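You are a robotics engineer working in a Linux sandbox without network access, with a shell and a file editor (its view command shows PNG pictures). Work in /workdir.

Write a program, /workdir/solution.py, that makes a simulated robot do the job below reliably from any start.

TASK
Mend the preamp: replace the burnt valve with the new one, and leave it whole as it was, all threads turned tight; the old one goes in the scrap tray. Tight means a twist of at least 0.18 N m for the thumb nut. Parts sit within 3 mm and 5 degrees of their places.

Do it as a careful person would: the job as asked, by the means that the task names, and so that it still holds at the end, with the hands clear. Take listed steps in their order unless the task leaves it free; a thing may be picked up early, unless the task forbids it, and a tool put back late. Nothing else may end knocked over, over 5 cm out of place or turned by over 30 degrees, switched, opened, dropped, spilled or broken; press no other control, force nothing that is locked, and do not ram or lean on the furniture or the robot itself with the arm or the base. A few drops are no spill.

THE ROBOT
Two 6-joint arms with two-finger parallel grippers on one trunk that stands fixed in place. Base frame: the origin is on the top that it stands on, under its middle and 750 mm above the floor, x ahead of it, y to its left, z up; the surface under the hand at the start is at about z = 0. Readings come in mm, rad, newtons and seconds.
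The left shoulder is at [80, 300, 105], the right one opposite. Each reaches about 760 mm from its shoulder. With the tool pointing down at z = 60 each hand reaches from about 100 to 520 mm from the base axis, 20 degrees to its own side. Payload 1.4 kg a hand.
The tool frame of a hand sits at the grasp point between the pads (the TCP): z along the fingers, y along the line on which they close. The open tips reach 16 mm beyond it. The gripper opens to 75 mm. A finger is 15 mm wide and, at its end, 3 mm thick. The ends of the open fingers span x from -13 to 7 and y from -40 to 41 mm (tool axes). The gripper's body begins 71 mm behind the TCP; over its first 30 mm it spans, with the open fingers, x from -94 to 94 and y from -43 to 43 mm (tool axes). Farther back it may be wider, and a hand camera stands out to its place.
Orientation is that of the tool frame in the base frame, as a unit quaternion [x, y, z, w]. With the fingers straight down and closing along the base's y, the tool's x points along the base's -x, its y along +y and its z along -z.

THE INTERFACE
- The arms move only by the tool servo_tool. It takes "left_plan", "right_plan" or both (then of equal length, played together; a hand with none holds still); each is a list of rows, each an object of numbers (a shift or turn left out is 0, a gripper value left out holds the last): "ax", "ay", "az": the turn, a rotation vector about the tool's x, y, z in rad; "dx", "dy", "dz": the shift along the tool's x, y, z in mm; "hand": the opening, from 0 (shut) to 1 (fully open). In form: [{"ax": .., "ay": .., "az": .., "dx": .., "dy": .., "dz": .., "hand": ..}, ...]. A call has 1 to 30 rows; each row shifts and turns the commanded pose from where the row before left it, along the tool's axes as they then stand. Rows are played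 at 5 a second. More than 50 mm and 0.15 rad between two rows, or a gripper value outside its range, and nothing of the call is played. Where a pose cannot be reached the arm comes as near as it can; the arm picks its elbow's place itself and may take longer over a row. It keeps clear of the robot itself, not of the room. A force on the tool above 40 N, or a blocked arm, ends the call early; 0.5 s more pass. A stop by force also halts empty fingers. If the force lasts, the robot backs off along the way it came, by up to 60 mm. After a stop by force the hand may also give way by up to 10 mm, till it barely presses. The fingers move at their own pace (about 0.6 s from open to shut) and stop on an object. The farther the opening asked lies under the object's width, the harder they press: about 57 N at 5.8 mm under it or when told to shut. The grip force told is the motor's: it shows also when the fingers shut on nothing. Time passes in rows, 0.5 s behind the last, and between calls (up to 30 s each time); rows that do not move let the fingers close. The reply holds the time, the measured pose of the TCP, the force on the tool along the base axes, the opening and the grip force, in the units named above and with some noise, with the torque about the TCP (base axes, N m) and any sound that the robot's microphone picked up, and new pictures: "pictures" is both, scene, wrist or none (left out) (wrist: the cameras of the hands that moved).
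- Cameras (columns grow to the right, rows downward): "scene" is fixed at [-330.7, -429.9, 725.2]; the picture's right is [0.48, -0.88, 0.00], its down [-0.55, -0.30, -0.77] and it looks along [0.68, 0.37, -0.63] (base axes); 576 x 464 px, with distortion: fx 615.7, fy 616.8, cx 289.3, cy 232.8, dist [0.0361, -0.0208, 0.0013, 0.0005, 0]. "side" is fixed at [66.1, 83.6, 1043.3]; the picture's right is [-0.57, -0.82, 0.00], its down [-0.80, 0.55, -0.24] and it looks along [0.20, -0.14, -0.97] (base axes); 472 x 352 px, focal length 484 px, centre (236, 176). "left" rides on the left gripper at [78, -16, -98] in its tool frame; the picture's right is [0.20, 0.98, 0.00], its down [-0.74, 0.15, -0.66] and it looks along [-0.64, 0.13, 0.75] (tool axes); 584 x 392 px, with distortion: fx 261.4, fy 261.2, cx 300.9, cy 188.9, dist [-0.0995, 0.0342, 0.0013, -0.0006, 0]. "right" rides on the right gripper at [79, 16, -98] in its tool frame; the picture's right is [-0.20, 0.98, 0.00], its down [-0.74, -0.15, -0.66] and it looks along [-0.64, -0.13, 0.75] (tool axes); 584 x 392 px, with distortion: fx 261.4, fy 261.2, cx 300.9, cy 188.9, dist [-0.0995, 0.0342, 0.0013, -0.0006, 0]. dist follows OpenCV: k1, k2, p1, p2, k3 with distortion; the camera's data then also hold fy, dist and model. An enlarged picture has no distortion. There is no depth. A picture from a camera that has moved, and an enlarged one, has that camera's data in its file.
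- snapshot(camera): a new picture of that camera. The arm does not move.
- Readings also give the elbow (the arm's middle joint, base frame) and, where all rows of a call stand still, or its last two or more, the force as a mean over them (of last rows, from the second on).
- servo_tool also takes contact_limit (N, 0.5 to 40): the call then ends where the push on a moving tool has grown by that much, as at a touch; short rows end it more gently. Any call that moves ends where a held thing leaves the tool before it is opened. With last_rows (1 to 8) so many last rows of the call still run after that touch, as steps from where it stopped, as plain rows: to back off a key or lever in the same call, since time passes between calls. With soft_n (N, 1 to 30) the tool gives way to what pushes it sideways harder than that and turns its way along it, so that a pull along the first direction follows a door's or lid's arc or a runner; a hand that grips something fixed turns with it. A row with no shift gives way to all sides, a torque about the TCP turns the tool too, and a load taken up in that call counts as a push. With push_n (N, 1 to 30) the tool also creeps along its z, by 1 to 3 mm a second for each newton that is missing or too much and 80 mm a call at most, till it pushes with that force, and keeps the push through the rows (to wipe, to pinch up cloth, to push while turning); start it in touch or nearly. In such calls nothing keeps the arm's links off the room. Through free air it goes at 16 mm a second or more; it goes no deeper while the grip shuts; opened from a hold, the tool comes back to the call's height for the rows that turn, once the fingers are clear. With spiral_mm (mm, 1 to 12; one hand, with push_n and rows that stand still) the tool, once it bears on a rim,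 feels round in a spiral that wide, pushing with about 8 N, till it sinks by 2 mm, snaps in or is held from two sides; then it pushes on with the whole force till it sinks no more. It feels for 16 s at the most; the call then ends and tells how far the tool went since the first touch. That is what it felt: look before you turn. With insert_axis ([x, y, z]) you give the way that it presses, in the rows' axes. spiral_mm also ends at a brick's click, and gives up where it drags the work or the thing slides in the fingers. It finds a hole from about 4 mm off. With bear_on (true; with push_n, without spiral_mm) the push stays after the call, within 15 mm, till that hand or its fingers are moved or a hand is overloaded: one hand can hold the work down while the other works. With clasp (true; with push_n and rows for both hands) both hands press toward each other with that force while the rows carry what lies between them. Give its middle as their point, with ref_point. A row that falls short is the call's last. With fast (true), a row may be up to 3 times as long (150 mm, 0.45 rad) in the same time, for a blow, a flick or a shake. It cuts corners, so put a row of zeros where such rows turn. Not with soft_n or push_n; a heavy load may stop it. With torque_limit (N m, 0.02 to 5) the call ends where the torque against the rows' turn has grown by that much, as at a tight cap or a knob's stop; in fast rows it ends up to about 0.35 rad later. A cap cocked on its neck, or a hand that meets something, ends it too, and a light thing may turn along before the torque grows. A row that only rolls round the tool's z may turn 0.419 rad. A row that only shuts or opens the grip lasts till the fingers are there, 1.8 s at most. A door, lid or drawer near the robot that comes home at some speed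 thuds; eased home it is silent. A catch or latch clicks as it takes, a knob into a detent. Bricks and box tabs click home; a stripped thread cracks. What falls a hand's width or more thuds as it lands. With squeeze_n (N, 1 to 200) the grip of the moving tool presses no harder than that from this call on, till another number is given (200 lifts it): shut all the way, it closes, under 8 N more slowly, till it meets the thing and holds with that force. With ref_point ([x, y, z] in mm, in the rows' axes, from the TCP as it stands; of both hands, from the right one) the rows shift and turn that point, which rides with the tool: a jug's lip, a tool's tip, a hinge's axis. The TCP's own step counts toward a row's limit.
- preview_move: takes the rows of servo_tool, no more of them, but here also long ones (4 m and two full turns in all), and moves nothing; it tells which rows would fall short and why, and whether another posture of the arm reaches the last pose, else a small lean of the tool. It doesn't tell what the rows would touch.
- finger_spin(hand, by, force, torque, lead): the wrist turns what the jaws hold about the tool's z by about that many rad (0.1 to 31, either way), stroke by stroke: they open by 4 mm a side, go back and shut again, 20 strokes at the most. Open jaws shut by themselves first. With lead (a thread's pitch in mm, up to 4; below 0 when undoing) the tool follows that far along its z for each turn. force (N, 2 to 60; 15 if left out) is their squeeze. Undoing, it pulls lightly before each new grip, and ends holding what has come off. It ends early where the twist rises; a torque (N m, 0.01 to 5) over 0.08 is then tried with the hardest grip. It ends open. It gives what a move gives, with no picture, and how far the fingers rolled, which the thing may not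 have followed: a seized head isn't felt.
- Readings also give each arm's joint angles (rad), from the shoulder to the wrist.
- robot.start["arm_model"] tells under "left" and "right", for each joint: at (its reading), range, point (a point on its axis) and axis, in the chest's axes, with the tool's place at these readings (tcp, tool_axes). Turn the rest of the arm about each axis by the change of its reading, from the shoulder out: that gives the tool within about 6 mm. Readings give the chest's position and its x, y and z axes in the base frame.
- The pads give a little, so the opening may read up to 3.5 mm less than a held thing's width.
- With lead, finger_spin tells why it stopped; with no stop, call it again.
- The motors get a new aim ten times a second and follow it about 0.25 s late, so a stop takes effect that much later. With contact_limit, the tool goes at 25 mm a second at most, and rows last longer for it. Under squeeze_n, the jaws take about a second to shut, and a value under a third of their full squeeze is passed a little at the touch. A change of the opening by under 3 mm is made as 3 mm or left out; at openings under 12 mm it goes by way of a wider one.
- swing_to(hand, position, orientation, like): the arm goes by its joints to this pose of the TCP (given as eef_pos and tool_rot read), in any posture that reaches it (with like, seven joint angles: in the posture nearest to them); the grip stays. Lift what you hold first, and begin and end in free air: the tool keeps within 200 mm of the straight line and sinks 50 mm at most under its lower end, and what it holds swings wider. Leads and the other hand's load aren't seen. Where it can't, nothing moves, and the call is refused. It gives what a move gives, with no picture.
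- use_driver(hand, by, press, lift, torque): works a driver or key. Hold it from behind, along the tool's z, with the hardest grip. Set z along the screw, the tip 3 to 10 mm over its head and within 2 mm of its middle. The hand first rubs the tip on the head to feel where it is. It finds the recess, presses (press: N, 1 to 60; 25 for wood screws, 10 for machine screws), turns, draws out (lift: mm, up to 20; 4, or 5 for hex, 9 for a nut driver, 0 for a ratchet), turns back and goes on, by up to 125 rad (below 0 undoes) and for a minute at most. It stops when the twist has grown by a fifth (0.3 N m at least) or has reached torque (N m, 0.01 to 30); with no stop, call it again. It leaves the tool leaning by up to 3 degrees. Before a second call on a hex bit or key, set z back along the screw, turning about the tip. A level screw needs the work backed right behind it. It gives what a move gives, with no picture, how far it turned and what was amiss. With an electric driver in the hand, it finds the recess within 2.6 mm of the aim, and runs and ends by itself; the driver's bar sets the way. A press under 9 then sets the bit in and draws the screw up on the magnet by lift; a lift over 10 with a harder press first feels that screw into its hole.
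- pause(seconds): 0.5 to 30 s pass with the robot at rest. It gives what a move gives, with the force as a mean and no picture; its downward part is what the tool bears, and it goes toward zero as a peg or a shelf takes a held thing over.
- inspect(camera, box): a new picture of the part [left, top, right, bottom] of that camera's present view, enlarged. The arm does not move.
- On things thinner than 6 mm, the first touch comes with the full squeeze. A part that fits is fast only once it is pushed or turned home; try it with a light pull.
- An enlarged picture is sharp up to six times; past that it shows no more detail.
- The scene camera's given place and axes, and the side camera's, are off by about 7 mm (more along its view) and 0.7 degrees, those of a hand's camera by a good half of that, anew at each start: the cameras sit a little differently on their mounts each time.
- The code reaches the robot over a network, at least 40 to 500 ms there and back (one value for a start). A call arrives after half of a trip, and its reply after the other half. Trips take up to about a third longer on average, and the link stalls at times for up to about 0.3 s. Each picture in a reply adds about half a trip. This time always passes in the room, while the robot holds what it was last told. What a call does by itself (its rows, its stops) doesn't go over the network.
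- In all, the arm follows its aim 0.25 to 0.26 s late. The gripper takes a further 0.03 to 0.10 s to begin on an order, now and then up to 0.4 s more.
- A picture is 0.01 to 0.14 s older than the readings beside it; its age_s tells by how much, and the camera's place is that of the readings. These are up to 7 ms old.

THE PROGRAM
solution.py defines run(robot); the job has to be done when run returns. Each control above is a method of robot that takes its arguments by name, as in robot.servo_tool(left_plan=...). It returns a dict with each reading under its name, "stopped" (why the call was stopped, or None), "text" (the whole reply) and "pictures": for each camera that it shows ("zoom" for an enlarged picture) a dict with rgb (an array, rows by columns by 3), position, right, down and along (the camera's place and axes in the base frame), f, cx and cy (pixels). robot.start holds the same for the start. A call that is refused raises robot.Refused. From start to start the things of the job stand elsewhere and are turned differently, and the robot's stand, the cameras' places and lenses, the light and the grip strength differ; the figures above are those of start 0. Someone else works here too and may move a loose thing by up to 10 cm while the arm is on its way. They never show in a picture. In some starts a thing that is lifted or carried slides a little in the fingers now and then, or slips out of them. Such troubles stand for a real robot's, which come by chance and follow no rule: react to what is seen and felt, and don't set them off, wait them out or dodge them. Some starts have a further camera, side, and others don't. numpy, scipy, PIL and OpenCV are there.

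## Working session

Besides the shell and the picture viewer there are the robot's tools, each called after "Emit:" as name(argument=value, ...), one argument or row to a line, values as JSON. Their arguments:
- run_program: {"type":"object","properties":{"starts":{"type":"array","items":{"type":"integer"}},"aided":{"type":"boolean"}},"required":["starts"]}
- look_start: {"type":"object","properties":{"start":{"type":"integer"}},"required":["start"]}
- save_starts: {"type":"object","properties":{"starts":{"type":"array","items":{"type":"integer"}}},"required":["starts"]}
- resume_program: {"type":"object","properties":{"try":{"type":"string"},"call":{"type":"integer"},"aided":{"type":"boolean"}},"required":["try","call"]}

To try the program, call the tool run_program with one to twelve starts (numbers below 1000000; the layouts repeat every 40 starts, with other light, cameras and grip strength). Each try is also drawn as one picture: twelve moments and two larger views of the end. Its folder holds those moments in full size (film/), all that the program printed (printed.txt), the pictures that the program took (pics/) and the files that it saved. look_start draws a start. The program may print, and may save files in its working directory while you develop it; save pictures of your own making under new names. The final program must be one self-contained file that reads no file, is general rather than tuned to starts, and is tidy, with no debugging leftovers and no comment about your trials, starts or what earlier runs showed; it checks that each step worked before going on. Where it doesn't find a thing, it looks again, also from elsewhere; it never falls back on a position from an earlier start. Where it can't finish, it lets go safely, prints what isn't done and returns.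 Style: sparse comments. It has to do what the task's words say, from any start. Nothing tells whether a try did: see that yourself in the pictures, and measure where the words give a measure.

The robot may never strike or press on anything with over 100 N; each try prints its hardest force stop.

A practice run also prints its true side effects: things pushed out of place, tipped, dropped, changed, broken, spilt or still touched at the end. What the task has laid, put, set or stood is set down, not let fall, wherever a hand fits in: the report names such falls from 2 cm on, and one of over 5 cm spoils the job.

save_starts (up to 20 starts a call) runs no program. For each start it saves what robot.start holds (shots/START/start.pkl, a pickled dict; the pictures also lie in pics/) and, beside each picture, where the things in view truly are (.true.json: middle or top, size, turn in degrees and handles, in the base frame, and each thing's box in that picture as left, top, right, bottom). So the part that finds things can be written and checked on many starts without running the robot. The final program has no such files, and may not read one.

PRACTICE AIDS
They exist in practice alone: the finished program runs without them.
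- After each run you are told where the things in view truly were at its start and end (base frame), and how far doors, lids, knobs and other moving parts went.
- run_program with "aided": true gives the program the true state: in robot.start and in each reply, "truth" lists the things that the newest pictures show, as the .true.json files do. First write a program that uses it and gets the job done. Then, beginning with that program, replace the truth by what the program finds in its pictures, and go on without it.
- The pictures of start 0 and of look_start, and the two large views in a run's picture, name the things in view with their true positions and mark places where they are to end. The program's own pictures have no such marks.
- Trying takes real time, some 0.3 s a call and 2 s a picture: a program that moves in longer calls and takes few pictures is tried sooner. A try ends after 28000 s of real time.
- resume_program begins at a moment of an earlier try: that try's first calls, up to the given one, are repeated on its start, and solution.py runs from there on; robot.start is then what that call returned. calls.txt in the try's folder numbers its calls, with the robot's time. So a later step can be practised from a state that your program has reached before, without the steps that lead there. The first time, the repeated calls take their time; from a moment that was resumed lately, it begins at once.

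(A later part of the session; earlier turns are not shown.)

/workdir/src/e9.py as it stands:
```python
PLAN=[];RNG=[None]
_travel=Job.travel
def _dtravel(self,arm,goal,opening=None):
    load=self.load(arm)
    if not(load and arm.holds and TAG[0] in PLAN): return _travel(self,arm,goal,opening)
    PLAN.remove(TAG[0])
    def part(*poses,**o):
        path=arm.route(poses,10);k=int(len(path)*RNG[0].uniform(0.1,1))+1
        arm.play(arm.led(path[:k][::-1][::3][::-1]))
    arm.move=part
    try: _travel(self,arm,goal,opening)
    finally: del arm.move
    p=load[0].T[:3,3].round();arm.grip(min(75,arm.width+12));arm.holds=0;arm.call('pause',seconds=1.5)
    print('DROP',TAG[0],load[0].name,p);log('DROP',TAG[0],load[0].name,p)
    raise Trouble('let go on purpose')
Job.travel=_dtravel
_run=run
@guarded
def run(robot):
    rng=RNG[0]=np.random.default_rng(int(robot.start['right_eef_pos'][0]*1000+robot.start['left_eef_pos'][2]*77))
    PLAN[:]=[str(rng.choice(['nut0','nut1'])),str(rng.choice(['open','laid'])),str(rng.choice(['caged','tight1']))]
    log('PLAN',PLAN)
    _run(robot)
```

```bash
cd /workdir; ls; wc -l src/v1.py src/a1.py src/dbg.py src/j1.py src/e7.py src/e9.py solution.py; cat mk.sh; cat src/v1.py
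```

```text
__pycache__
ana1.py
cal2.py
cal3.py
cal4.py
cal_fing.py
cal_pre.py
dv.py
ed.py
edit1.py
edit2.py
edit3.py
edit4.py
edit5.py
edit6.py
edit7.py
fake.py
fing.pkl
hard.pkl
hl.sh
hold.pkl
kin.py
lg.sh
mk.sh
mont.py
o1.txt
ov.py
p1.py
pics
pre.pkl
runs
sg.sh
shots
slam.py
sm.py
solution.py
src
start0
stiff.py
summ.py
t_cal.py
t_col.py
t_col2.py
t_col3.py
t_fit0.py
t_fit1.py
t_fit2.py
t_fit3.py
t_id.py
t_nut.py
t_prev.py
t_r2.py
t_reach.py
t_rec.py
t_search.py
t_stat.py
t_str.py
t_tilt.py
t_var.py
t_vm.py
tl.sh
tr.py
v
viewlog.py
   402 src/v1.py
   276 src/a1.py
    69 src/dbg.py
  1012 src/j1.py
     1 src/e7.py
    23 src/e9.py
  1760 solution.py
  3543 total
cat src/v1.py src/a1.py src/dbg.py src/j1.py src/$1.py > solution.py; python3 -m py_compile solution.py; date
from contextlib import suppress

import cv2
import numpy as np
from scipy.ndimage import gaussian_filter1d
from scipy.optimize import least_squares
from scipy.spatial.transform import Rotation

rad = np.radians
X, Y, Z = np.eye(3)


# ---------------------------------------------------------------- poses

def pose(p=(0, 0, 0), turn=(0, 0, 0)):
    T = np.eye(4)
    T[:3, :3] = cv2.Rodrigues(np.array(turn, float))[0]
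    T[:3, 3] = p
    return T


def inv(T):
    out = np.eye(4)
    out[:3, :3] = T[:3, :3].T
    out[:3, 3] = -T[:3, :3].T @ T[:3, 3]
    return out


def apply(T, P):
    return np.asarray(P, float) @ T[:3, :3].T + T[:3, 3]


def turn_of(T):
    return Rotation.from_matrix(T[:3, :3]).as_rotvec()


def yaw_of(T):
    return np.arctan2(T[1, 0], T[0, 0])


def wrap(a, period=2 * np.pi):
    return (a + period / 2) % period - period / 2


def unit(v):
    return v / np.maximum(np.linalg.norm(v, axis=-1, keepdims=True), 1e-9)


def norm(v):
    return float(np.linalg.norm(v))


def frame(axes, p):
    T = np.eye(4)
    T[:3, :3] = Rotation.from_matrix(np.column_stack(axes)).as_matrix()
    T[:3, 3] = p
    return T


# ---------------------------------------------------------------- pictures

class Picture:
    def __init__(self, data):
        self.rgb = data['rgb'].astype(np.float32)
        self.size = np.array(self.rgb.shape[1::-1])
        self.f = np.array([data['f'], data.get('fy', data['f'])])
        self.c = np.array([data['cx'], data['cy']]) - 0.5
        self.dist = np.array(data.get('dist', np.zeros(5)), float)
        self.stated = frame([data['right'], data['down'], data['along']], data['position'])
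        self.hidden = np.zeros(self.rgb.shape[:2], np.uint8)

    def project(self, P):
        z = np.maximum(P[..., 2], 1.0)
        x, y = np.clip(P[..., 0] / z, -3, 3), np.clip(P[..., 1] / z, -3, 3)
        k1, k2, p1, p2 = self.dist[:4]
        r = x * x + y * y
        k = 1 + k1 * r + k2 * r * r
        u = x * k + 2 * p1 * x * y + p2 * (r + 2 * x * x)
        v = y * k + p1 * (r + 2 * y * y) + 2 * p2 * x * y
        return np.stack([u, v], -1) * self.f + self.c

    def rays(self, uv):
        K = np.array([[self.f[0], 0, self.c[0]], [0, self.f[1], self.c[1]], [0, 0, 1]])
        xy = cv2.undistortPoints(np.array(uv, float).reshape(-1, 1, 2), K, self.dist).reshape(-1, 2)
        return np.column_stack([xy, np.ones(len(xy))])

    def shows(self, uv, border=2):
        inside = ((uv >= border) & (uv <= self.size - 1 - border)).all(-1)
        ij = np.clip(np.rint(uv), 0, self.size - 1).astype(int)
        return inside & (self.hidden[ij[..., 1], ij[..., 0]] == 0)

    def sample(self, uv, image=None):
        image = self.rgb if image is None else image
        flat = uv.reshape(-1, 2).astype(np.float32)
        padded = np.pad(flat, ((0, -len(flat) % 256 or 256), (0, 0))).reshape(-1, 256, 2)
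        out = cv2.remap(image, padded, None, cv2.INTER_LINEAR, borderMode=cv2.BORDER_REPLICATE)
        return out.reshape(-1, *image.shape[2:])[:len(flat)].reshape(*uv.shape[:-1], *image.shape[2:])

    def hide(self, P, margin=3):
        hull = cv2.convexHull(np.rint(self.project(P)).astype(np.int32))
        cv2.fillConvexPoly(self.hidden, hull, 1)
        cv2.polylines(self.hidden, [hull], True, 1, 2 * margin)


# ---------------------------------------------------------------- outlines
# An outline is an array with a row for each edge point: the point, the edge's direction,
# a point on its inner side, and the colour by which that side exceeds the other (zero: any).

ANY = (0, 0, 0)
DARK = (-0.4, -0.4, -0.2)
LIGHT = (0.7, 0.2, 0.1)
BRASS = (0.85, 0, -1.0)
WOOD = (0.9, 0.1, -0.6)
RED = (0.9, -0.9, 0)


def edge(P, D, inner, colour):
    return np.hstack(np.broadcast_arrays(P, D, np.array(inner, float), np.array(colour, float)))


def line(a, b, inner, colour, step=4.0, n=None):
    a, b = np.array(a, float), np.array(b, float)
    n = n or max(2, int(norm(b - a) / step))
    return edge(a + (b - a) * ((np.arange(n) + 0.5) / n)[:, None], unit(b - a), inner, colour)


class Box:
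    def __init__(self, low, high, colour, r=0.0, creases=False, brim=False, foot=True):
        self.low, self.high = np.array(low, float), np.array(high, float)
        self.colour, self.r, self.creases, self.brim, self.foot = colour, r, creases, brim, foot

    def outline(self, eye):
        mid, half = (self.low + self.high) / 2, (self.high - self.low) / 2 - self.r
        parts = []
        for k in range(3):
            i, j = (k + 1) % 3, (k + 2) % 3
            for si, sj in ((1, 1), (1, -1), (-1, 1), (-1, -1)):
                ni, nj, along = si * np.eye(3)[i], sj * np.eye(3)[j], np.eye(3)[k]
                if not self.foot and (ni + nj)[2] < 0:
                    continue
                core = mid + ni * half[i] + nj * half[j]
                a, b = (eye - core) @ ni, (eye - core) @ nj
                both = min(a, b) > max(self.r, 0.12 * max(a, b))
                if (a > self.r) != (b > self.r):
                    side, inner, colour = ni * abs(b) + nj * abs(a), mid, self.colour
                elif both and self.creases:
                    side, inner, colour = ni + nj, mid, ANY
                elif both and self.brim and (ni + nj)[2] > 0:
                    side, inner, colour = ni + nj - 0.65 * Z, mid + Z * (half[2] + self.r), LIGHT
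                else:
                    continue
                core, reach = core + self.r * unit(side), along * (half[k] - 1)
                parts.append(line(core - reach, core + reach, inner, colour))
        return np.vstack(parts) if parts else np.zeros((0, 12))

    def span(self, P, V):
        V = np.where(np.abs(V) < 1e-9, 1e-9, V)
        a, b = (self.low + 0.2 - P) / V, (self.high - 0.2 - P) / V
        return np.minimum(a, b).max(-1), np.maximum(a, b).min(-1)

    def gap(self, P):
        out = np.maximum(self.low - P, P - self.high)
        return np.linalg.norm(np.maximum(out, 0), axis=-1) + np.minimum(out.max(-1), 0)

    def points(self):
        sides = [np.linspace(a, b, int((b - a) / 30) + 2) for a, b in zip(self.low, self.high)]
        return np.stack(np.meshgrid(*sides), -1).reshape(-1, 3)


class Cylinder:
    def __init__(self, x, y, r, z0, z1, colour, top=True, foot=True, sides=True):
        self.at, self.r, self.z0, self.z1 = np.array([x, y, 0.0]), r, z0, z1
        self.colour, self.top, self.foot, self.sides = colour, top, foot, sides

    def outline(self, eye):
        to_eye = (eye - self.at)[:2]
        facing = np.arctan2(to_eye[1], to_eye[0])
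        limb = np.arccos(min(1.0, self.r / max(norm(to_eye), 1e-6)))
        mid = self.at + Z * (self.z0 + self.z1) / 2
        a = np.linspace(-np.pi, np.pi, max(12, int(self.r * 3)), endpoint=False)
        out = np.column_stack([np.cos(a), np.sin(a), 0 * a])
        ring, tangent = self.at + self.r * out, np.cross(Z, out)
        near = np.abs(wrap(a - facing)) < limb
        parts = [np.zeros((0, 12))]
        for z, wanted, seen in ((self.z1, self.top, eye[2] > self.z1), (self.z0, self.foot, eye[2] < self.z0)):
            if wanted:
                rim = near != seen
                parts.append(edge(ring[rim] + Z * z, tangent[rim], mid, self.colour))
                if seen:
                    parts.append(edge(ring[near] + Z * z, tangent[near], mid, ANY))
        if self.sides and limb > 0.5:
            for b in (facing - limb, facing + limb):
                p = self.at + self.r * np.array([np.cos(b), np.sin(b), 0])
                parts.append(line(p + Z * self.z0, p + Z * self.z1, mid, self.colour, 2.5))
        return np.vstack(parts)

    def span(self, P, V):
        p, v = (P - self.at)[..., :2], V[..., :2]
        a = np.maximum((v * v).sum(-1), 1e-12)
        b = (p * v).sum(-1) / a
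        disc = b * b - ((p * p).sum(-1) - (self.r - 0.2) ** 2) / a
        root = np.sqrt(np.maximum(disc, 0))
        vz = np.where(np.abs(V[..., 2]) < 1e-9, 1e-9, V[..., 2])
        lo, hi = (self.z0 + 0.2 - P[..., 2]) / vz, (self.z1 - 0.2 - P[..., 2]) / vz
        return np.maximum(-b - root, np.minimum(lo, hi)), np.minimum(-b + root, np.maximum(lo, hi))

    def gap(self, P):
        out = np.stack([np.linalg.norm((P - self.at)[..., :2], axis=-1) - self.r,
                        np.maximum(self.z0 - P[..., 2], P[..., 2] - self.z1)], -1)
        return np.linalg.norm(np.maximum(out, 0), axis=-1) + np.minimum(out.max(-1), 0)

    def points(self):
        return np.array([self.at + (self.r * np.cos(a), self.r * np.sin(a), z)
                         for a in np.arange(12) * np.pi / 6 for z in (self.z0, self.z1)])


class Dome:
    """The upper half of a ball round the point at height z."""

    def __init__(self, z, r, colour):
        self.at, self.r, self.colour = Z * z, r, colour

    def outline(self, eye):
        sight, near = unit(eye - self.at), self.r / norm(eye - self.at)
        across = unit(np.cross(sight, Z + 1e-6 * X))
        a = np.linspace(-np.pi, np.pi, int(self.r * 3), endpoint=False)[:, None]
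        out = np.cos(a) * across + np.sin(a) * np.cross(sight, across)
        P = self.at + self.r * (near * sight + np.sqrt(max(0, 1 - near ** 2)) * out)
        return edge(P, np.cross(sight, out), self.at, self.colour)[P[:, 2] > self.at[2]]

    def span(self, P, V):
        return Cylinder(0, 0, 0.8 * self.r, self.at[2], self.at[2] + 0.6 * self.r, ANY).span(P, V)


class Placed:
    def __init__(self, solid, T):
        self.solid, self.T, self.back = solid, T, inv(T)

    def outline(self, eye):
        rows = self.solid.outline(apply(self.back, eye))
        return np.hstack([apply(self.T, rows[:, :3]), rows[:, 3:6] @ self.back[:3, :3],
                          apply(self.T, rows[:, 6:9]), rows[:, 9:]])

    def span(self, P, V):
        return self.solid.span(apply(self.back, P), V @ self.T[:3, :3])

    def gap(self, P):
        return self.solid.gap(apply(self.back, P))


def clearance(P, solids):
    return np.min([solid.gap(P).min(-1) for solid in solids], axis=0)


def blocked(P, eye, solids):
    V = eye - P
    out = np.zeros(P.shape[:-1], bool)
    for solid in solids:
        enter, leave = solid.span(P, V)
        out |= (enter < leave) & (leave > 0.004) & (enter < 1)
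    return out


def shape(solids, screens=()):
    """The outline of these solids as a function of the eye's place."""
    def outline(eye):
        parts = []
        for solid in solids:
            rows = solid.outline(eye)
            others = [s for s in list(solids) + list(screens) if s is not solid]
            parts.append(rows[~blocked(rows[:, :3], eye, others)])
        return np.vstack(parts)
    return outline


def drawn(pic, rows, T):
    """The pixels of an outline's points and its outward normals there."""
    P = apply(T, rows[:, :3])
    uv = pic.project(P)
    along = unit(pic.project(P + 0.5 * rows[:, 3:6] @ T[:3, :3].T) - uv)
    normal = along[:, ::-1] * (1, -1)
    inward = pic.project(P + 0.5 * unit(apply(T, rows[:, 6:9]) - P)) - uv
    return uv, normal * -np.sign((inward * normal).sum(1) + 1e-12)[:, None]


def in_picture(pic, rows, T):
    uv, normal = drawn(pic, rows, T)
    keep = (apply(T, rows[:, :3])[:, 2] > 15) & pic.shows(uv)
    return rows[keep], uv[keep], normal[keep]


def response(slope, colour):
    signed = -(slope * colour).sum(-1)
    return np.where((colour != 0).any(-1), signed, np.linalg.norm(slope, axis=-1) * 0.58)


def seek_edges(pic, rows, uv, normal, reach):
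    """For each edge point, how far along its normal the picture has that edge, and how clearly."""
    s = np.arange(-reach - 3, reach + 3.01, 0.5)
    across = normal[:, ::-1] * (1, -1)
    grid = uv[:, None] + normal[:, None] * s[:, None]
    profile = sum(pic.sample(grid + k * across[:, None]) for k in (-1.2, 0, 1.2)) / 3
    slope = 2 * gaussian_filter1d(profile, 1.6, axis=1, order=1)
    strength = response(slope, rows[:, None, 9:])
    peak = (strength >= np.roll(strength, 1, 1)) & (strength > np.roll(strength, -1, 1)) & (np.abs(s) <= reach)
    merit = np.where(peak, np.sqrt(np.maximum(strength, 0)) * np.exp(-0.6 * (s / reach) ** 2), 0)
    k, i = np.clip(merit.argmax(1), 1, len(s) - 2), np.arange(len(uv))
    a, b, c = strength[i, k - 1], strength[i, k], strength[i, k + 1]
    offset = s[k] + 0.25 * np.clip((a - c) / np.minimum(a - 2 * b + c, -1e-6), -1, 1)
    return offset, np.where(merit[i, k] > 0, np.clip((b - 1.5) / 6, 0, 1), 0)


class Fit:
    def __init__(self, T, share, count, nearby=None):
        self.T, self.share, self.count, self.nearby = T, share, count, nearby


def fit(pic, outline, T0, mm, deg, pivot=np.eye(4), reaches=(8, 6, 4, 3, 2, 2), start=None):
    """Pose of a thing in the camera's frame. It is expected within mm and deg (in the pivot's frame) of T0."""
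    stiff = 1 / np.r_[np.broadcast_to(mm, 3), np.broadcast_to(rad(deg), 3)] ** 2
    base, back = T0 @ pivot, inv(pivot)
    place = lambda x: base @ pose(x[:3], x[3:]) @ back
    moved = inv(base) @ (T0 if start is None else start) @ pivot
    x = np.r_[moved[:3, 3], turn_of(moved)]
    steps = np.diag([0.05] * 3 + [5e-4] * 3)
    for reach in reaches:
        T = place(x)
        rows, uv, normal = in_picture(pic, outline(inv(T)[:3, 3]), T)
        if len(rows) < 8:
            return Fit(T, 0.0, 0)
        miss, weight = seek_edges(pic, rows, uv, normal, reach)
        J = np.column_stack([((pic.project(apply(place(x + d), rows[:, :3])) - uv) * normal).sum(1) / d.sum()
                             for d in steps])
        dx = np.zeros(6)
        for width in np.geomspace(reach, max(0.4, reach / 5), 6):
            w = weight / (1 + ((miss - J @ dx) / width) ** 2) ** 2
            dx = np.linalg.solve(J.T @ (J * w[:, None]) + np.diag(stiff), J.T @ (w * miss) - stiff * x)
        x = x + dx
    slack = np.maximum(1.0, 0.35 * pic.f[0] / apply(T, rows[:, :3])[:, 2])
    good = (weight > 0.15) & (np.abs(miss - J @ dx) < slack)
    per_pixel = np.linalg.cholesky(np.linalg.inv(J.T @ J / len(J) + 9 * np.diag(stiff)))
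    return Fit(place(x), good.mean(), int(good.sum()), lambda pixels: place(x + per_pixel @ pixels))


def shifted(pic, outline, T, reach, best=3):
    """Turns of the view, up to reach pixels, that lay the outline on the picture's edges."""
    rows, uv, normal = in_picture(pic, outline(inv(T)[:3, 3]), T)
    if len(rows) < 8:
        return [T]
    pick = slice(None, None, len(rows) // 250 + 1)
    rows, uv, normal = rows[pick], uv[pick], normal[pick]
    soft = cv2.GaussianBlur(np.sqrt(pic.rgb), (0, 0), 1.6)
    s = np.arange(-reach, reach + 1, 2.0)
    grid = np.stack(np.meshgrid(s, s), -1)[:, :, None] + uv
    slope = pic.sample(grid + 1.5 * normal, soft) - pic.sample(grid - 1.5 * normal, soft)
    score = (np.clip(response(slope, rows[:, 9:]), -0.5, 1.2) * pic.shows(grid)).mean(-1).astype(np.float32)
    peaks = np.argwhere(score == cv2.dilate(score, np.ones((5, 5))))
    peaks = sorted(peaks, key=lambda ij: -score[tuple(ij)])[:best]
    centre = uv.mean(0)
    out = []
    for i, j in peaks:
        a, b = unit(pic.rays([centre, centre + (s[j], s[i])]))
        out.append(pose(turn=np.cross(a, b)) @ T)
    return out


def match(pic, outline, T0, mm, deg, reach=12, pivot=np.eye(4)):
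    """The best fit from several starts; while it is poor, from yet more starts round it."""
    refine = lambda T: fit(pic, outline, T0, mm, deg, pivot, start=T)
    best = max(map(refine, [T0] + shifted(pic, outline, T0, reach, 2 + reach // 20)), key=lambda f: f.count)
    for pixels in np.random.default_rng(0).normal(0, 4, (40, 6)):
        if best.count and best.share < 0.85:
            best = max(best, refine(best.nearby(pixels)), key=lambda f: f.count)
    return best


def search(pic, camera, outline, poses, tiles, step=6.0):
    """These poses shifted over a level square, that many tiles of 15 steps wide; the likeliest first."""
    soft = cv2.GaussianBlur(np.sqrt(pic.rgb), (0, 0), 2.7)
    square = lambda n, pitch: np.stack(np.meshgrid(*[(np.arange(n) - (n - 1) / 2) * pitch] * 2, 0), -1).reshape(-1, 3)
    view, shifts, found = inv(camera), square(15, step), []
    for T in (pose(tile) @ T for tile in square(tiles, 15 * step) for T in poses):
        rows = outline(apply(inv(T), camera[:3, 3]))
        rows = rows[::len(rows) // 70 + 1]
        normal = drawn(pic, rows, view @ T)[1] * 4.2
        uv = pic.project(apply(view, apply(T, rows[:, :3]) + shifts[:, None]))
        slope = pic.sample(uv + normal, soft) - pic.sample(uv - normal, soft)
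        clear = np.clip(response(slope, rows[:, 9:]) * np.where(rows[:, 9:].any(1), 1, 0.4), -1, 2)
        shown = pic.shows(uv)
        score = (clear * shown).sum(1) / (0.7 * shown.sum(1) + 0.3 * len(rows) + 1e-6)
        found += [(score[k], pose(shifts[k]) @ T) for k in np.argsort(-score)[:8]]
    return [T for _, T in sorted(found, key=lambda f: -f[0])]


def distinct(poses, count, differ):
    out = []
    for T in poses:
        if all(differ(T, U) for U in out):
            out.append(T)
        if len(out) == count:
            break
    return out
```

```bash
cd /workdir; cat src/a1.py; cat src/dbg.py; cat src/e7.py src/e9.py
```

```text
# ---------------------------------------------------------------- the arms

# A finger's outline in the tool frame, with the jaws shut; the left hand is the mirror image.
FINGERS = np.array([
    [[5.6, -23.7, -69.9], [7.0, -22.2, -49.8], [7.3, -6.7, -13.2], [7.2, -2.1, 13.0],
     [6.5, 0.1, 14.7], [-5.9, 0.5, 13.1], [-45.0, -1.5, -30.4]],
    [[6.3, 25.7, -62.1], [6.6, 25.5, -54.9], [6.6, 7.9, -12.9], [6.4, 3.2, 13.6],
     [6.0, 0.6, 16.5], [-8.6, 0.0, 10.3], [-45.0, 2.2, -30.3]]])
FINGER_EDGES = ((1, 2), (2, 3), (3, 5), (5, 6), (2, 6), (1, 6), (4, 7), (6, 8), (5, 7))
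RAILS = np.array([[[6.6, -11.5, -64.6], [6.6, -5.5, -64.6]], [[-0.7, 6.0, -71.2], [-0.5, 24.0, -71.3]]])
MOUNTS = {'right': pose([78.6, 16.3, -98.3], rad([-29.51, -36.24, 96.81])),
          'left': pose([78.6, -16.3, -98.7], rad([-34.34, -27.98, 74.72]))}
OPEN = 75.0
TIP = 15.0
STICTION = rad([0.4, 0.8, 0.8, 0.5, 0.5, 0.6])
LAG = rad([0.28, 0.6, 0.62, 0.4, 0.38, 0.45])
STIFFNESS = np.array([80.0, 80, 80, 10, 10, 10])
SHAKE = (1.5, -1.35, 1.2, -1.05, 0.95, -0.85, 0.75, -0.65, 0.55, -0.45, 0.3, 0)


class Trouble(Exception):
    """A step has gone wrong and may be tried again."""


class Stuck(Exception):
    """The job cannot be finished."""


def hand_pose(p, yaw, lean=0.0, toward=None):
    """Fingers down at p, the camera looking along yaw; the fingers lean toward that bearing."""
    toward = yaw if toward is None else toward
    return pose(p, lean * np.array([np.sin(toward), -np.cos(toward), 0])) @ pose(turn=Z * yaw) @ pose(turn=Y * np.pi)


def blend(A, B, share):
    out = A @ pose(turn=turn_of(inv(A) @ B) * share)
    out[:3, 3] = A[:3, 3] + (B[:3, 3] - A[:3, 3]) * share
    return out


class Arm:
    def __init__(self, robot, side, readings):
        self.robot, self.side, self.readings = robot, side, readings
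        model, chest = robot.start['arm_model'][side], np.array(robot.start['chest position'])
        self.used = [i for i, axis in enumerate(model['axis']) if norm(axis) > 0.5]
        self.zero = np.array(model['at'])[self.used]
        self.low, self.high = (np.array(model['range'])[self.used] + rad([1.2, -1.2])).T
        # Past these angles the arm would meet the camera mast or fold on to its own shoulder.
        self.low[0], self.high[0], self.high[2] = rad([-87, 87, 143])
        self.pivots = np.array(model['point'])[self.used] + chest
        self.axes = unit(np.array(model['axis'])[self.used])
        self.home = frame(model['tool_axes'], np.array(model['tcp']) + chest)
        self.mirror = np.array([1, 1 if side == 'right' else -1, 1])
        self.mount, self.lens = MOUNTS[side], Picture(robot.start['pictures'][side])
        self.offset = np.zeros(6)
        self.aim, self.holds, self.sightings = self.q, 0.0, []

    def read(self, name):
        return np.array(self.readings[f'{self.side}_{name}'])

    q = property(lambda self: self.read('joint angles')[self.used])
    width = property(lambda self: float(self.read('width')))
    tool = T = property(lambda self: self.forward(self.q + self.offset))
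    camera = property(lambda self: self.tool @ self.mount)

    def chain(self, q):
        T, points, axes = np.eye(4), [], []
        for point, axis, angle in zip(self.pivots, self.axes, q - self.zero):
            points.append(apply(T, point))
            axes.append(T[:3, :3] @ axis)
            T = T @ pose(point, axis * angle) @ pose(-point)
        return T @ self.home, np.array(points), np.array(axes)

    def forward(self, q):
        return self.chain(q)[0]

    def solve(self, T, near=None, point=(0, 0, 0)):
        """Motor angles for the true pose T. At a joint's end the point keeps its place and the tool leans."""
        q = np.clip(self.aim if near is None else near, self.low, self.high)
        for _ in range(40):
            now, points, axes = self.chain(q + self.offset)
            p = apply(now, point)
            miss = np.r_[apply(T, point) - p, 25 * turn_of(T @ inv(now))]
            J = np.vstack([np.cross(axes, p - points).T, 25 * axes.T])
            free = np.ones(6, bool)
            for _ in range(3):
                step = np.linalg.solve((J * free).T @ (J * free) + 2 * np.eye(6), (J * free).T @ miss)
                free &= ~(((q <= self.low) & (step < 0)) | ((q >= self.high) & (step > 0)))
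            before, q = q, np.clip(q + step * min(1, 0.35 / (np.abs(step).max() + 1e-12)), self.low, self.high)
            if np.abs(q - before).max() < 2e-5:
                break
        return q

    def shortfall(self, T):
        """How far the arm stays from T: degrees of lean, and as many again for each mm."""
        off = inv(T) @ self.forward(self.solve(T, self.zero) + self.offset)
        return np.degrees(norm(turn_of(off))) + norm(off[:3, 3])

    def call(self, name, **options):
        reply = getattr(self.robot, name)(**options)
        self.readings.update({k: v for k, v in reply.items() if k.startswith(('left_', 'right_'))})
        return reply

    def play(self, aims, opening=None, **options):
        """Lead the motors' aim through these joint angles, after setting the jaws; returns the last reply."""
        rows = [] if opening is None else [{'hand': float(np.clip(opening / OPEN, 0, 1))}]
        T, pace = self.forward(self.aim), 3 if options.get('fast') else 1
        for q in aims:
            goal = self.forward(q)
            whole = inv(T) @ goal
            n = int(max(norm(whole[:3, 3]) / 48, norm(turn_of(whole)) / 0.146) / pace) + 1
            for after in [blend(T, goal, k / n) for k in range(1, n)] + [goal]:
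                step, T = inv(T) @ after, after
                rows.append(dict(zip(('dx', 'dy', 'dz', 'ax', 'ay', 'az'),
                                     np.r_[step[:3, 3], turn_of(step)].tolist())))
            self.aim = q
        if opening:
            self.holds = 0.0
        for k in range(0, len(rows), 30):
            reply = self.call('servo_tool', **{f'{self.side}_plan': rows[k:k + 30]}, **options)
            reply['cut'] = bool(reply['stopped']) or 'out of reach' in reply['text']
            if reply['cut']:
                self.aim = self.q
                break
        if self.holds and reply['stopped']:
            self.call('pause', seconds=1)
        if self.width < self.holds - 8:
            self.holds = 0.0
            raise Trouble('a thing slipped out of the fingers')
        if reply['cut'] and 'torque_limit' not in options:
            raise Trouble(f'the {self.side} arm is stopped on its way')
        return reply

    def route(self, poses, step=30.0, turn=0.13, point=(0, 0, 0), since=None):
        """Joint angles along straight lines through these true poses."""
        q, T, out = self.q, self.tool if since is None else since, []
        for goal in poses:
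            whole = inv(T) @ goal
            n = int(max(norm(whole[:3, 3]) / step, norm(turn_of(whole)) / turn)) + 1
            for k in range(1, n + 1):
                q = self.solve(blend(T, goal, k / n), q, point)
                out.append(q)
            T = goal
        return out

    def led(self, path):
        """The aims that make the motors follow this path despite their friction."""
        out, before, lead = [], self.q, np.clip((self.aim - self.q) / LAG, -1, 1)
        for q in path:
            lead = np.clip(lead + (q - before) / rad(0.1), -1, 1)
            out.append(np.clip(q + lead * LAG, self.low - rad(0.9), self.high + rad(0.9)))
            before = q
        return out

    def move(self, *poses, step=30.0, turn=0.13, point=(0, 0, 0), free=True, **options):
        """Follow the poses. In free air, what the joints miss is put down to their sag."""
        path = self.route(poses, step, turn, point)
        reply = self.play(self.led(path), **options)
        if free and not reply['cut']:
            log('miss %.1f' % norm((self.forward(path[-1] + self.offset) - self.tool)[:3, 3]))  #D
            if norm((self.forward(path[-1] + self.offset) - self.tool)[:3, 3]) > 25:
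                raise Trouble(f'the {self.side} hand is held up by something')
            self.aim = self.aim + 0.35 * np.clip(self.q - path[-1], -STICTION, STICTION)
        return reply

    def press(self, T, force):
        """Hold the pose, bear straight down with about this force and ease off again."""
        q = self.solve(T, self.q)
        tool, points, axes = self.chain(q + self.offset)
        push = -np.cross(axes, tool[:3, 3] - points)[:, 2] * force / 1000 / STIFFNESS
        shares = (0, 0.2, 0.4, 0.55, 0.7, 0.8, 0.9, 1, 1, 1, 1, 0.8, 0.6, 0.4, 0.2, 0.1)
        return self.play([np.clip(q + push * share, self.low, self.high) for share in shares])

    def settle(self, T, within=0.8, tries=4, point=(0, 0, 0)):
        """Shake the joints down on to T; returns the distance that is left."""
        goal = self.solve(T, point=point)
        for k in range(tries):
            self.play([np.clip(goal + STICTION * a * (1, 1, -1, 1, 1, 1), self.low - rad(0.9),
                               self.high + rad(0.9)) for a in SHAKE])
            miss = norm(apply(self.tool, point) - apply(self.forward(goal + self.offset), point))
            if miss < within:
                break
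            self.aim = self.aim + (0.9 if miss > 2 else 0.5) * (self.q - goal)
        return miss

    def grip(self, opening, squeeze=200):
        return self.play([], opening, squeeze_n=squeeze)

    def bearing(self, p):
        return np.arctan2(*(np.array(p) - self.pivots[0])[1::-1])

    def box(self, P, zoom):
        """The part of the picture, smaller by zoom, around a point in the camera's frame."""
        half = self.lens.size / zoom / 2
        centre = np.clip(self.lens.project(np.array(P)), half, self.lens.size - half)
        return np.r_[centre - half, centre + half]

    def fingers(self):
        return (FINGERS + np.array([-1, 1])[:, None, None] * Y * self.width / 2) * self.mirror

    def points(self, opening):
        """Points all over the hand, in the tool frame."""
        parts = [Box((-94, -43, -101), (94, 43, -71), ANY).points(), Box((-50, -62, -75), (10, 62, -66), ANY).points()]
        for finger, side in zip(FINGERS, (-1, 1)):
            corners = np.vstack([finger, [[7, 0, -66], [-45, 0, -66]]]) + side * Y * opening / 2
            parts += [np.linspace(corners[i], corners[j], 7) for i, j in FINGER_EDGES]
        return np.vstack(parts) * self.mirror

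    def picture(self, box=None):
        if box is None:
            reply = self.robot.snapshot(camera=self.side)
        else:
            reply = self.robot.inspect(camera=self.side, box=[int(v) for v in box])
        return Picture(next(iter(reply['pictures'].values())))

    def masked(self, pic, load=()):
        """Mark where the hand and its load hide the view."""
        parts = [np.array([[7, -62, -64], [7, 40, -64], [0, 62, -70], [25, 62, -100], [25, -62, -100]]) * self.mirror]
        for finger in self.fingers():
            y = finger[4, 1]
            parts += [np.vstack([finger[2:], [7, y, -13]]),
                      np.vstack([finger[[0, 1, 2, 6]], [7, y, -13], [7, y, -70], [-45, y, -70], [6, finger[0, 1], -72]])]
        pic.hidden[:] = 0
        for points in parts + [apply(thing.at, thing.points) for thing in load]:
            pic.hide(apply(inv(self.mount), points))
        return pic

    def find_camera(self):
        """Measure how the camera sits on its mount from the outline of the open fingers."""
        parts = [line(a, b, a - 20 * Z, DARK, 1.2) for a, b in RAILS * self.mirror]
        for finger in self.fingers():
            parts += [line(a, b, finger.mean(0), DARK, 2.2) for a, b in zip(finger, finger[1:])]
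        rows = np.vstack(parts)
        pic, stated = self.picture(), inv(MOUNTS[self.side])
        starts = []
        for depth in (-7, 0, 7):
            for T in shifted(pic, lambda eye: rows, pose(Z * depth) @ stated, 20, 2):
                starts.append(pose(apply(T, (0, 0, -25)) - apply(stated, (0, 0, -25))) @ stated)
        best = max((fit(pic, lambda eye: rows, stated, 12, 0.8, pose(MOUNTS[self.side][:3, 3]),
                        (10, 8, 6, 4, 3, 2, 2), T) for T in starts), key=lambda f: f.count)
        self.mount = inv(best.T)
        return best.share

    def calibrate(self, name, seen):
        """Find the joints' offsets that make all views of the things on the table agree."""
        if any(name == known and np.abs(q - self.q).max() < 0.08 for known, q, _ in self.sightings[-1:]):
            return
        self.sightings = self.sightings[-13:] + [(name, self.q, self.mount @ seen)]

        def misses(degrees):
            out, before = [degrees / (1, 1, 1, 4, 4, 4)], {}
            for known, q, S in self.sightings:
                tool = self.forward(q + rad(degrees))
                yaw = yaw_of(tool @ S)
                p = tool[:3, 3] - apply(pose(turn=Z * yaw), inv(S)[:3, 3])
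                out.append(np.r_[(tool @ S)[:2, 2] / rad(0.8), p[2] / 2])
                if known in before:
                    out.append(np.r_[(p - before[known][0])[:2] / 2.5, wrap(yaw - before[known][1], np.pi / 2) / rad(0.6)])
                before[known] = p, yaw
            return np.concatenate(out)

        rough = least_squares(misses, np.degrees(self.offset), loss='soft_l1', max_nfev=8).x
        self.offset = rad(least_squares(misses, rough, loss='cauchy', f_scale=2, max_nfev=6).x)

    def level(self, seen, height=0.0):
        """Correct the joints' offsets by a thing that stands upright; returns where it stands."""
        loose = np.array([1.0, 1.0, 1.0, 2.0, 1.5, 1.0])
        for _ in range(3):
            T, points, axes = self.chain(self.q + self.offset)
            thing = T @ self.mount @ seen
            miss = np.r_[np.cross(thing[:3, 2], Z)[:2], height - thing[2, 3]]
            J = np.vstack([axes[:, :2].T, np.cross(axes, thing[:3, 3] - points)[:, 2]]) * loose
            self.offset = self.offset + loose * (np.linalg.pinv(J) @ miss)
        return self.camera @ seen


# ---- development only
import pickle,time,os,json
np.set_printoptions(precision=2,suppress=True,linewidth=220)
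T00=time.time()
def log(*a):
    with open('log.txt','a') as f: print(*a,file=f)
_call=Arm.call
NCALL=[0]
def _dcall(self,name,**kw):
    r=_call(self,name,**kw);NCALL[0]+=1
    extra=[l for l in r['text'].split('\n') if not l.startswith(('left_','right_','t:','chest','left joints','right joints','stops so far'))]
    o=' '.join(f"{k[:5]}={len(v) if k.endswith('plan') else v}" for k,v in kw.items() if v is not False)
    if self.side+'_width' in r: log(' ',NCALL[0],o,'t',r['t'],'rt %d'%(time.time()-T00),self.tool[:3,3].round(1),'F',self.read('contact_force'),'T',self.read('ft_torque'),'w',self.width,self.read('finger_force'),'lag',np.degrees(self.aim-self.q).round(1),r['stopped'] or '',extra or '')
    if self.side+'_width' in r:
        with open('calls.jsonl','a') as f: f.write(json.dumps(dict(n=NCALL[0],side=self.side,q=self.q.tolist(),aim=self.aim.tolist(),F=self.read('contact_force').tolist(),T=self.read('ft_torque').tolist(),cut=bool(r['stopped'])))+'\n')
    return r
Arm.call=_dcall
_pic=Arm.picture
TAG=[''];NPIC=[0]
def _dpic(self,box=None):
    p=_pic(self,box);NCALL[0]+=1
    d={k:v for k,v in p.__dict__.items()}
    d['rgb']=cv2.imencode('.png',p.rgb.astype(np.uint8))[1];d['hidden']=cv2.imencode('.png',p.hidden)[1]
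    p.index=NPIC[0];NPIC[0]+=1
    with open('pics.pkl','ab') as f: pickle.dump(dict(tag=TAG[0],pic=d,side=self.side,q=self.q,offset=self.offset.copy(),mount=self.mount,tool=self.tool,width=self.width,call=NCALL[0]),f)
    return p
Arm.picture=_dpic
def note(pic,name,T,outline=None):
    with open('fits.pkl','ab') as f: pickle.dump((pic.index,name,(T,outline(inv(T)[:3,3]) if outline else None),cv2.imencode('.png',pic.hidden)[1]),f)
def tru(arm,names=('thumb nut','valve cage','valve','burnt valve','preamp','valve holder','scrap tray'),camera='scene'):
    r=arm.robot.snapshot(camera=camera);NCALL[0]+=1
    log('  TRUTH',[(t['name'],t['centre'],t['yaw'],t['tilt']) for t in r.get('truth',[]) if t['name'] in names])
class _P(pickle.Pickler):
    def persistent_id(self,o):
        if o is self.robot: return 'robot'
        if isinstance(o,type) and globals().get(o.__name__) is o: return o.__name__
class _U(pickle.Unpickler):
    def persistent_load(self,k): return self.robot if k=='robot' else globals()[k]
def _flat(o,seen):
    if type(o).__name__ in ('Job','Arm','Picture','Thing','Part','Nut','Valve','Box','Cylinder','Placed','Dome') :
        if id(o) in seen: return ('@ref',id(o))
        seen[id(o)]=1
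        return ('@obj',id(o),type(o).__name__,{k:_flat(v,seen) for k,v in o.__dict__.items() if k!='robot'})
    if isinstance(o,list): return [_flat(v,seen) for v in o]
    if isinstance(o,dict): return {k:_flat(v,seen) for k,v in o.items() if k not in('pictures','truth')}
    return o
def _unflat(o,seen,robot):
    if isinstance(o,tuple) and o and isinstance(o[0],str) and o[0]=='@ref': return seen[o[1]]
    if isinstance(o,tuple) and o and isinstance(o[0],str) and o[0]=='@obj':
        x=object.__new__(globals()[o[2]]);seen[o[1]]=x;x.robot=robot
        x.__dict__.update({k:_unflat(v,seen,robot) for k,v in o[3].items()});return x
    if isinstance(o,list): return [_unflat(v,seen,robot) for v in o]
    if isinstance(o,dict): return {k:_unflat(v,seen,robot) for k,v in o.items()}
    return o
def checkpoint(job,name):
    TAG[0]=name;log('CHECK',name,'call',NCALL[0])
    pickle.dump((_flat(job,{}),NCALL[0]),open(f'ck_{name}.pkl','wb'))
def restore(robot,path):
    o,NCALL[0]=pickle.load(open(path,'rb'));job=_unflat(o,{},robot)
    job.right.readings=job.left.readings
    return job
def guarded(f):
    def run(robot):
        try: f(robot)
        except Exception as e:
            import traceback;log(traceback.format_exc());print('EXC',repr(e)[:150])
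    return run
run=guarded(run)
PLAN=[];RNG=[None]
_travel=Job.travel
def _dtravel(self,arm,goal,opening=None):
    load=self.load(arm)
    if not(load and arm.holds and TAG[0] in PLAN): return _travel(self,arm,goal,opening)
    PLAN.remove(TAG[0])
    def part(*poses,**o):
        path=arm.route(poses,10);k=int(len(path)*RNG[0].uniform(0.1,1))+1
        arm.play(arm.led(path[:k][::-1][::3][::-1]))
    arm.move=part
    try: _travel(self,arm,goal,opening)
    finally: del arm.move
    p=load[0].T[:3,3].round();arm.grip(min(75,arm.width+12));arm.holds=0;arm.call('pause',seconds=1.5)
    print('DROP',TAG[0],load[0].name,p);log('DROP',TAG[0],load[0].name,p)
    raise Trouble('let go on purpose')
Job.travel=_dtravel
_run=run
@guarded
def run(robot):
    rng=RNG[0]=np.random.default_rng(int(robot.start['right_eef_pos'][0]*1000+robot.start['left_eef_pos'][2]*77))
    PLAN[:]=[str(rng.choice(['nut0','nut1'])),str(rng.choice(['open','laid'])),str(rng.choice(['caged','tight1']))]
    log('PLAN',PLAN)
    _run(robot)
```

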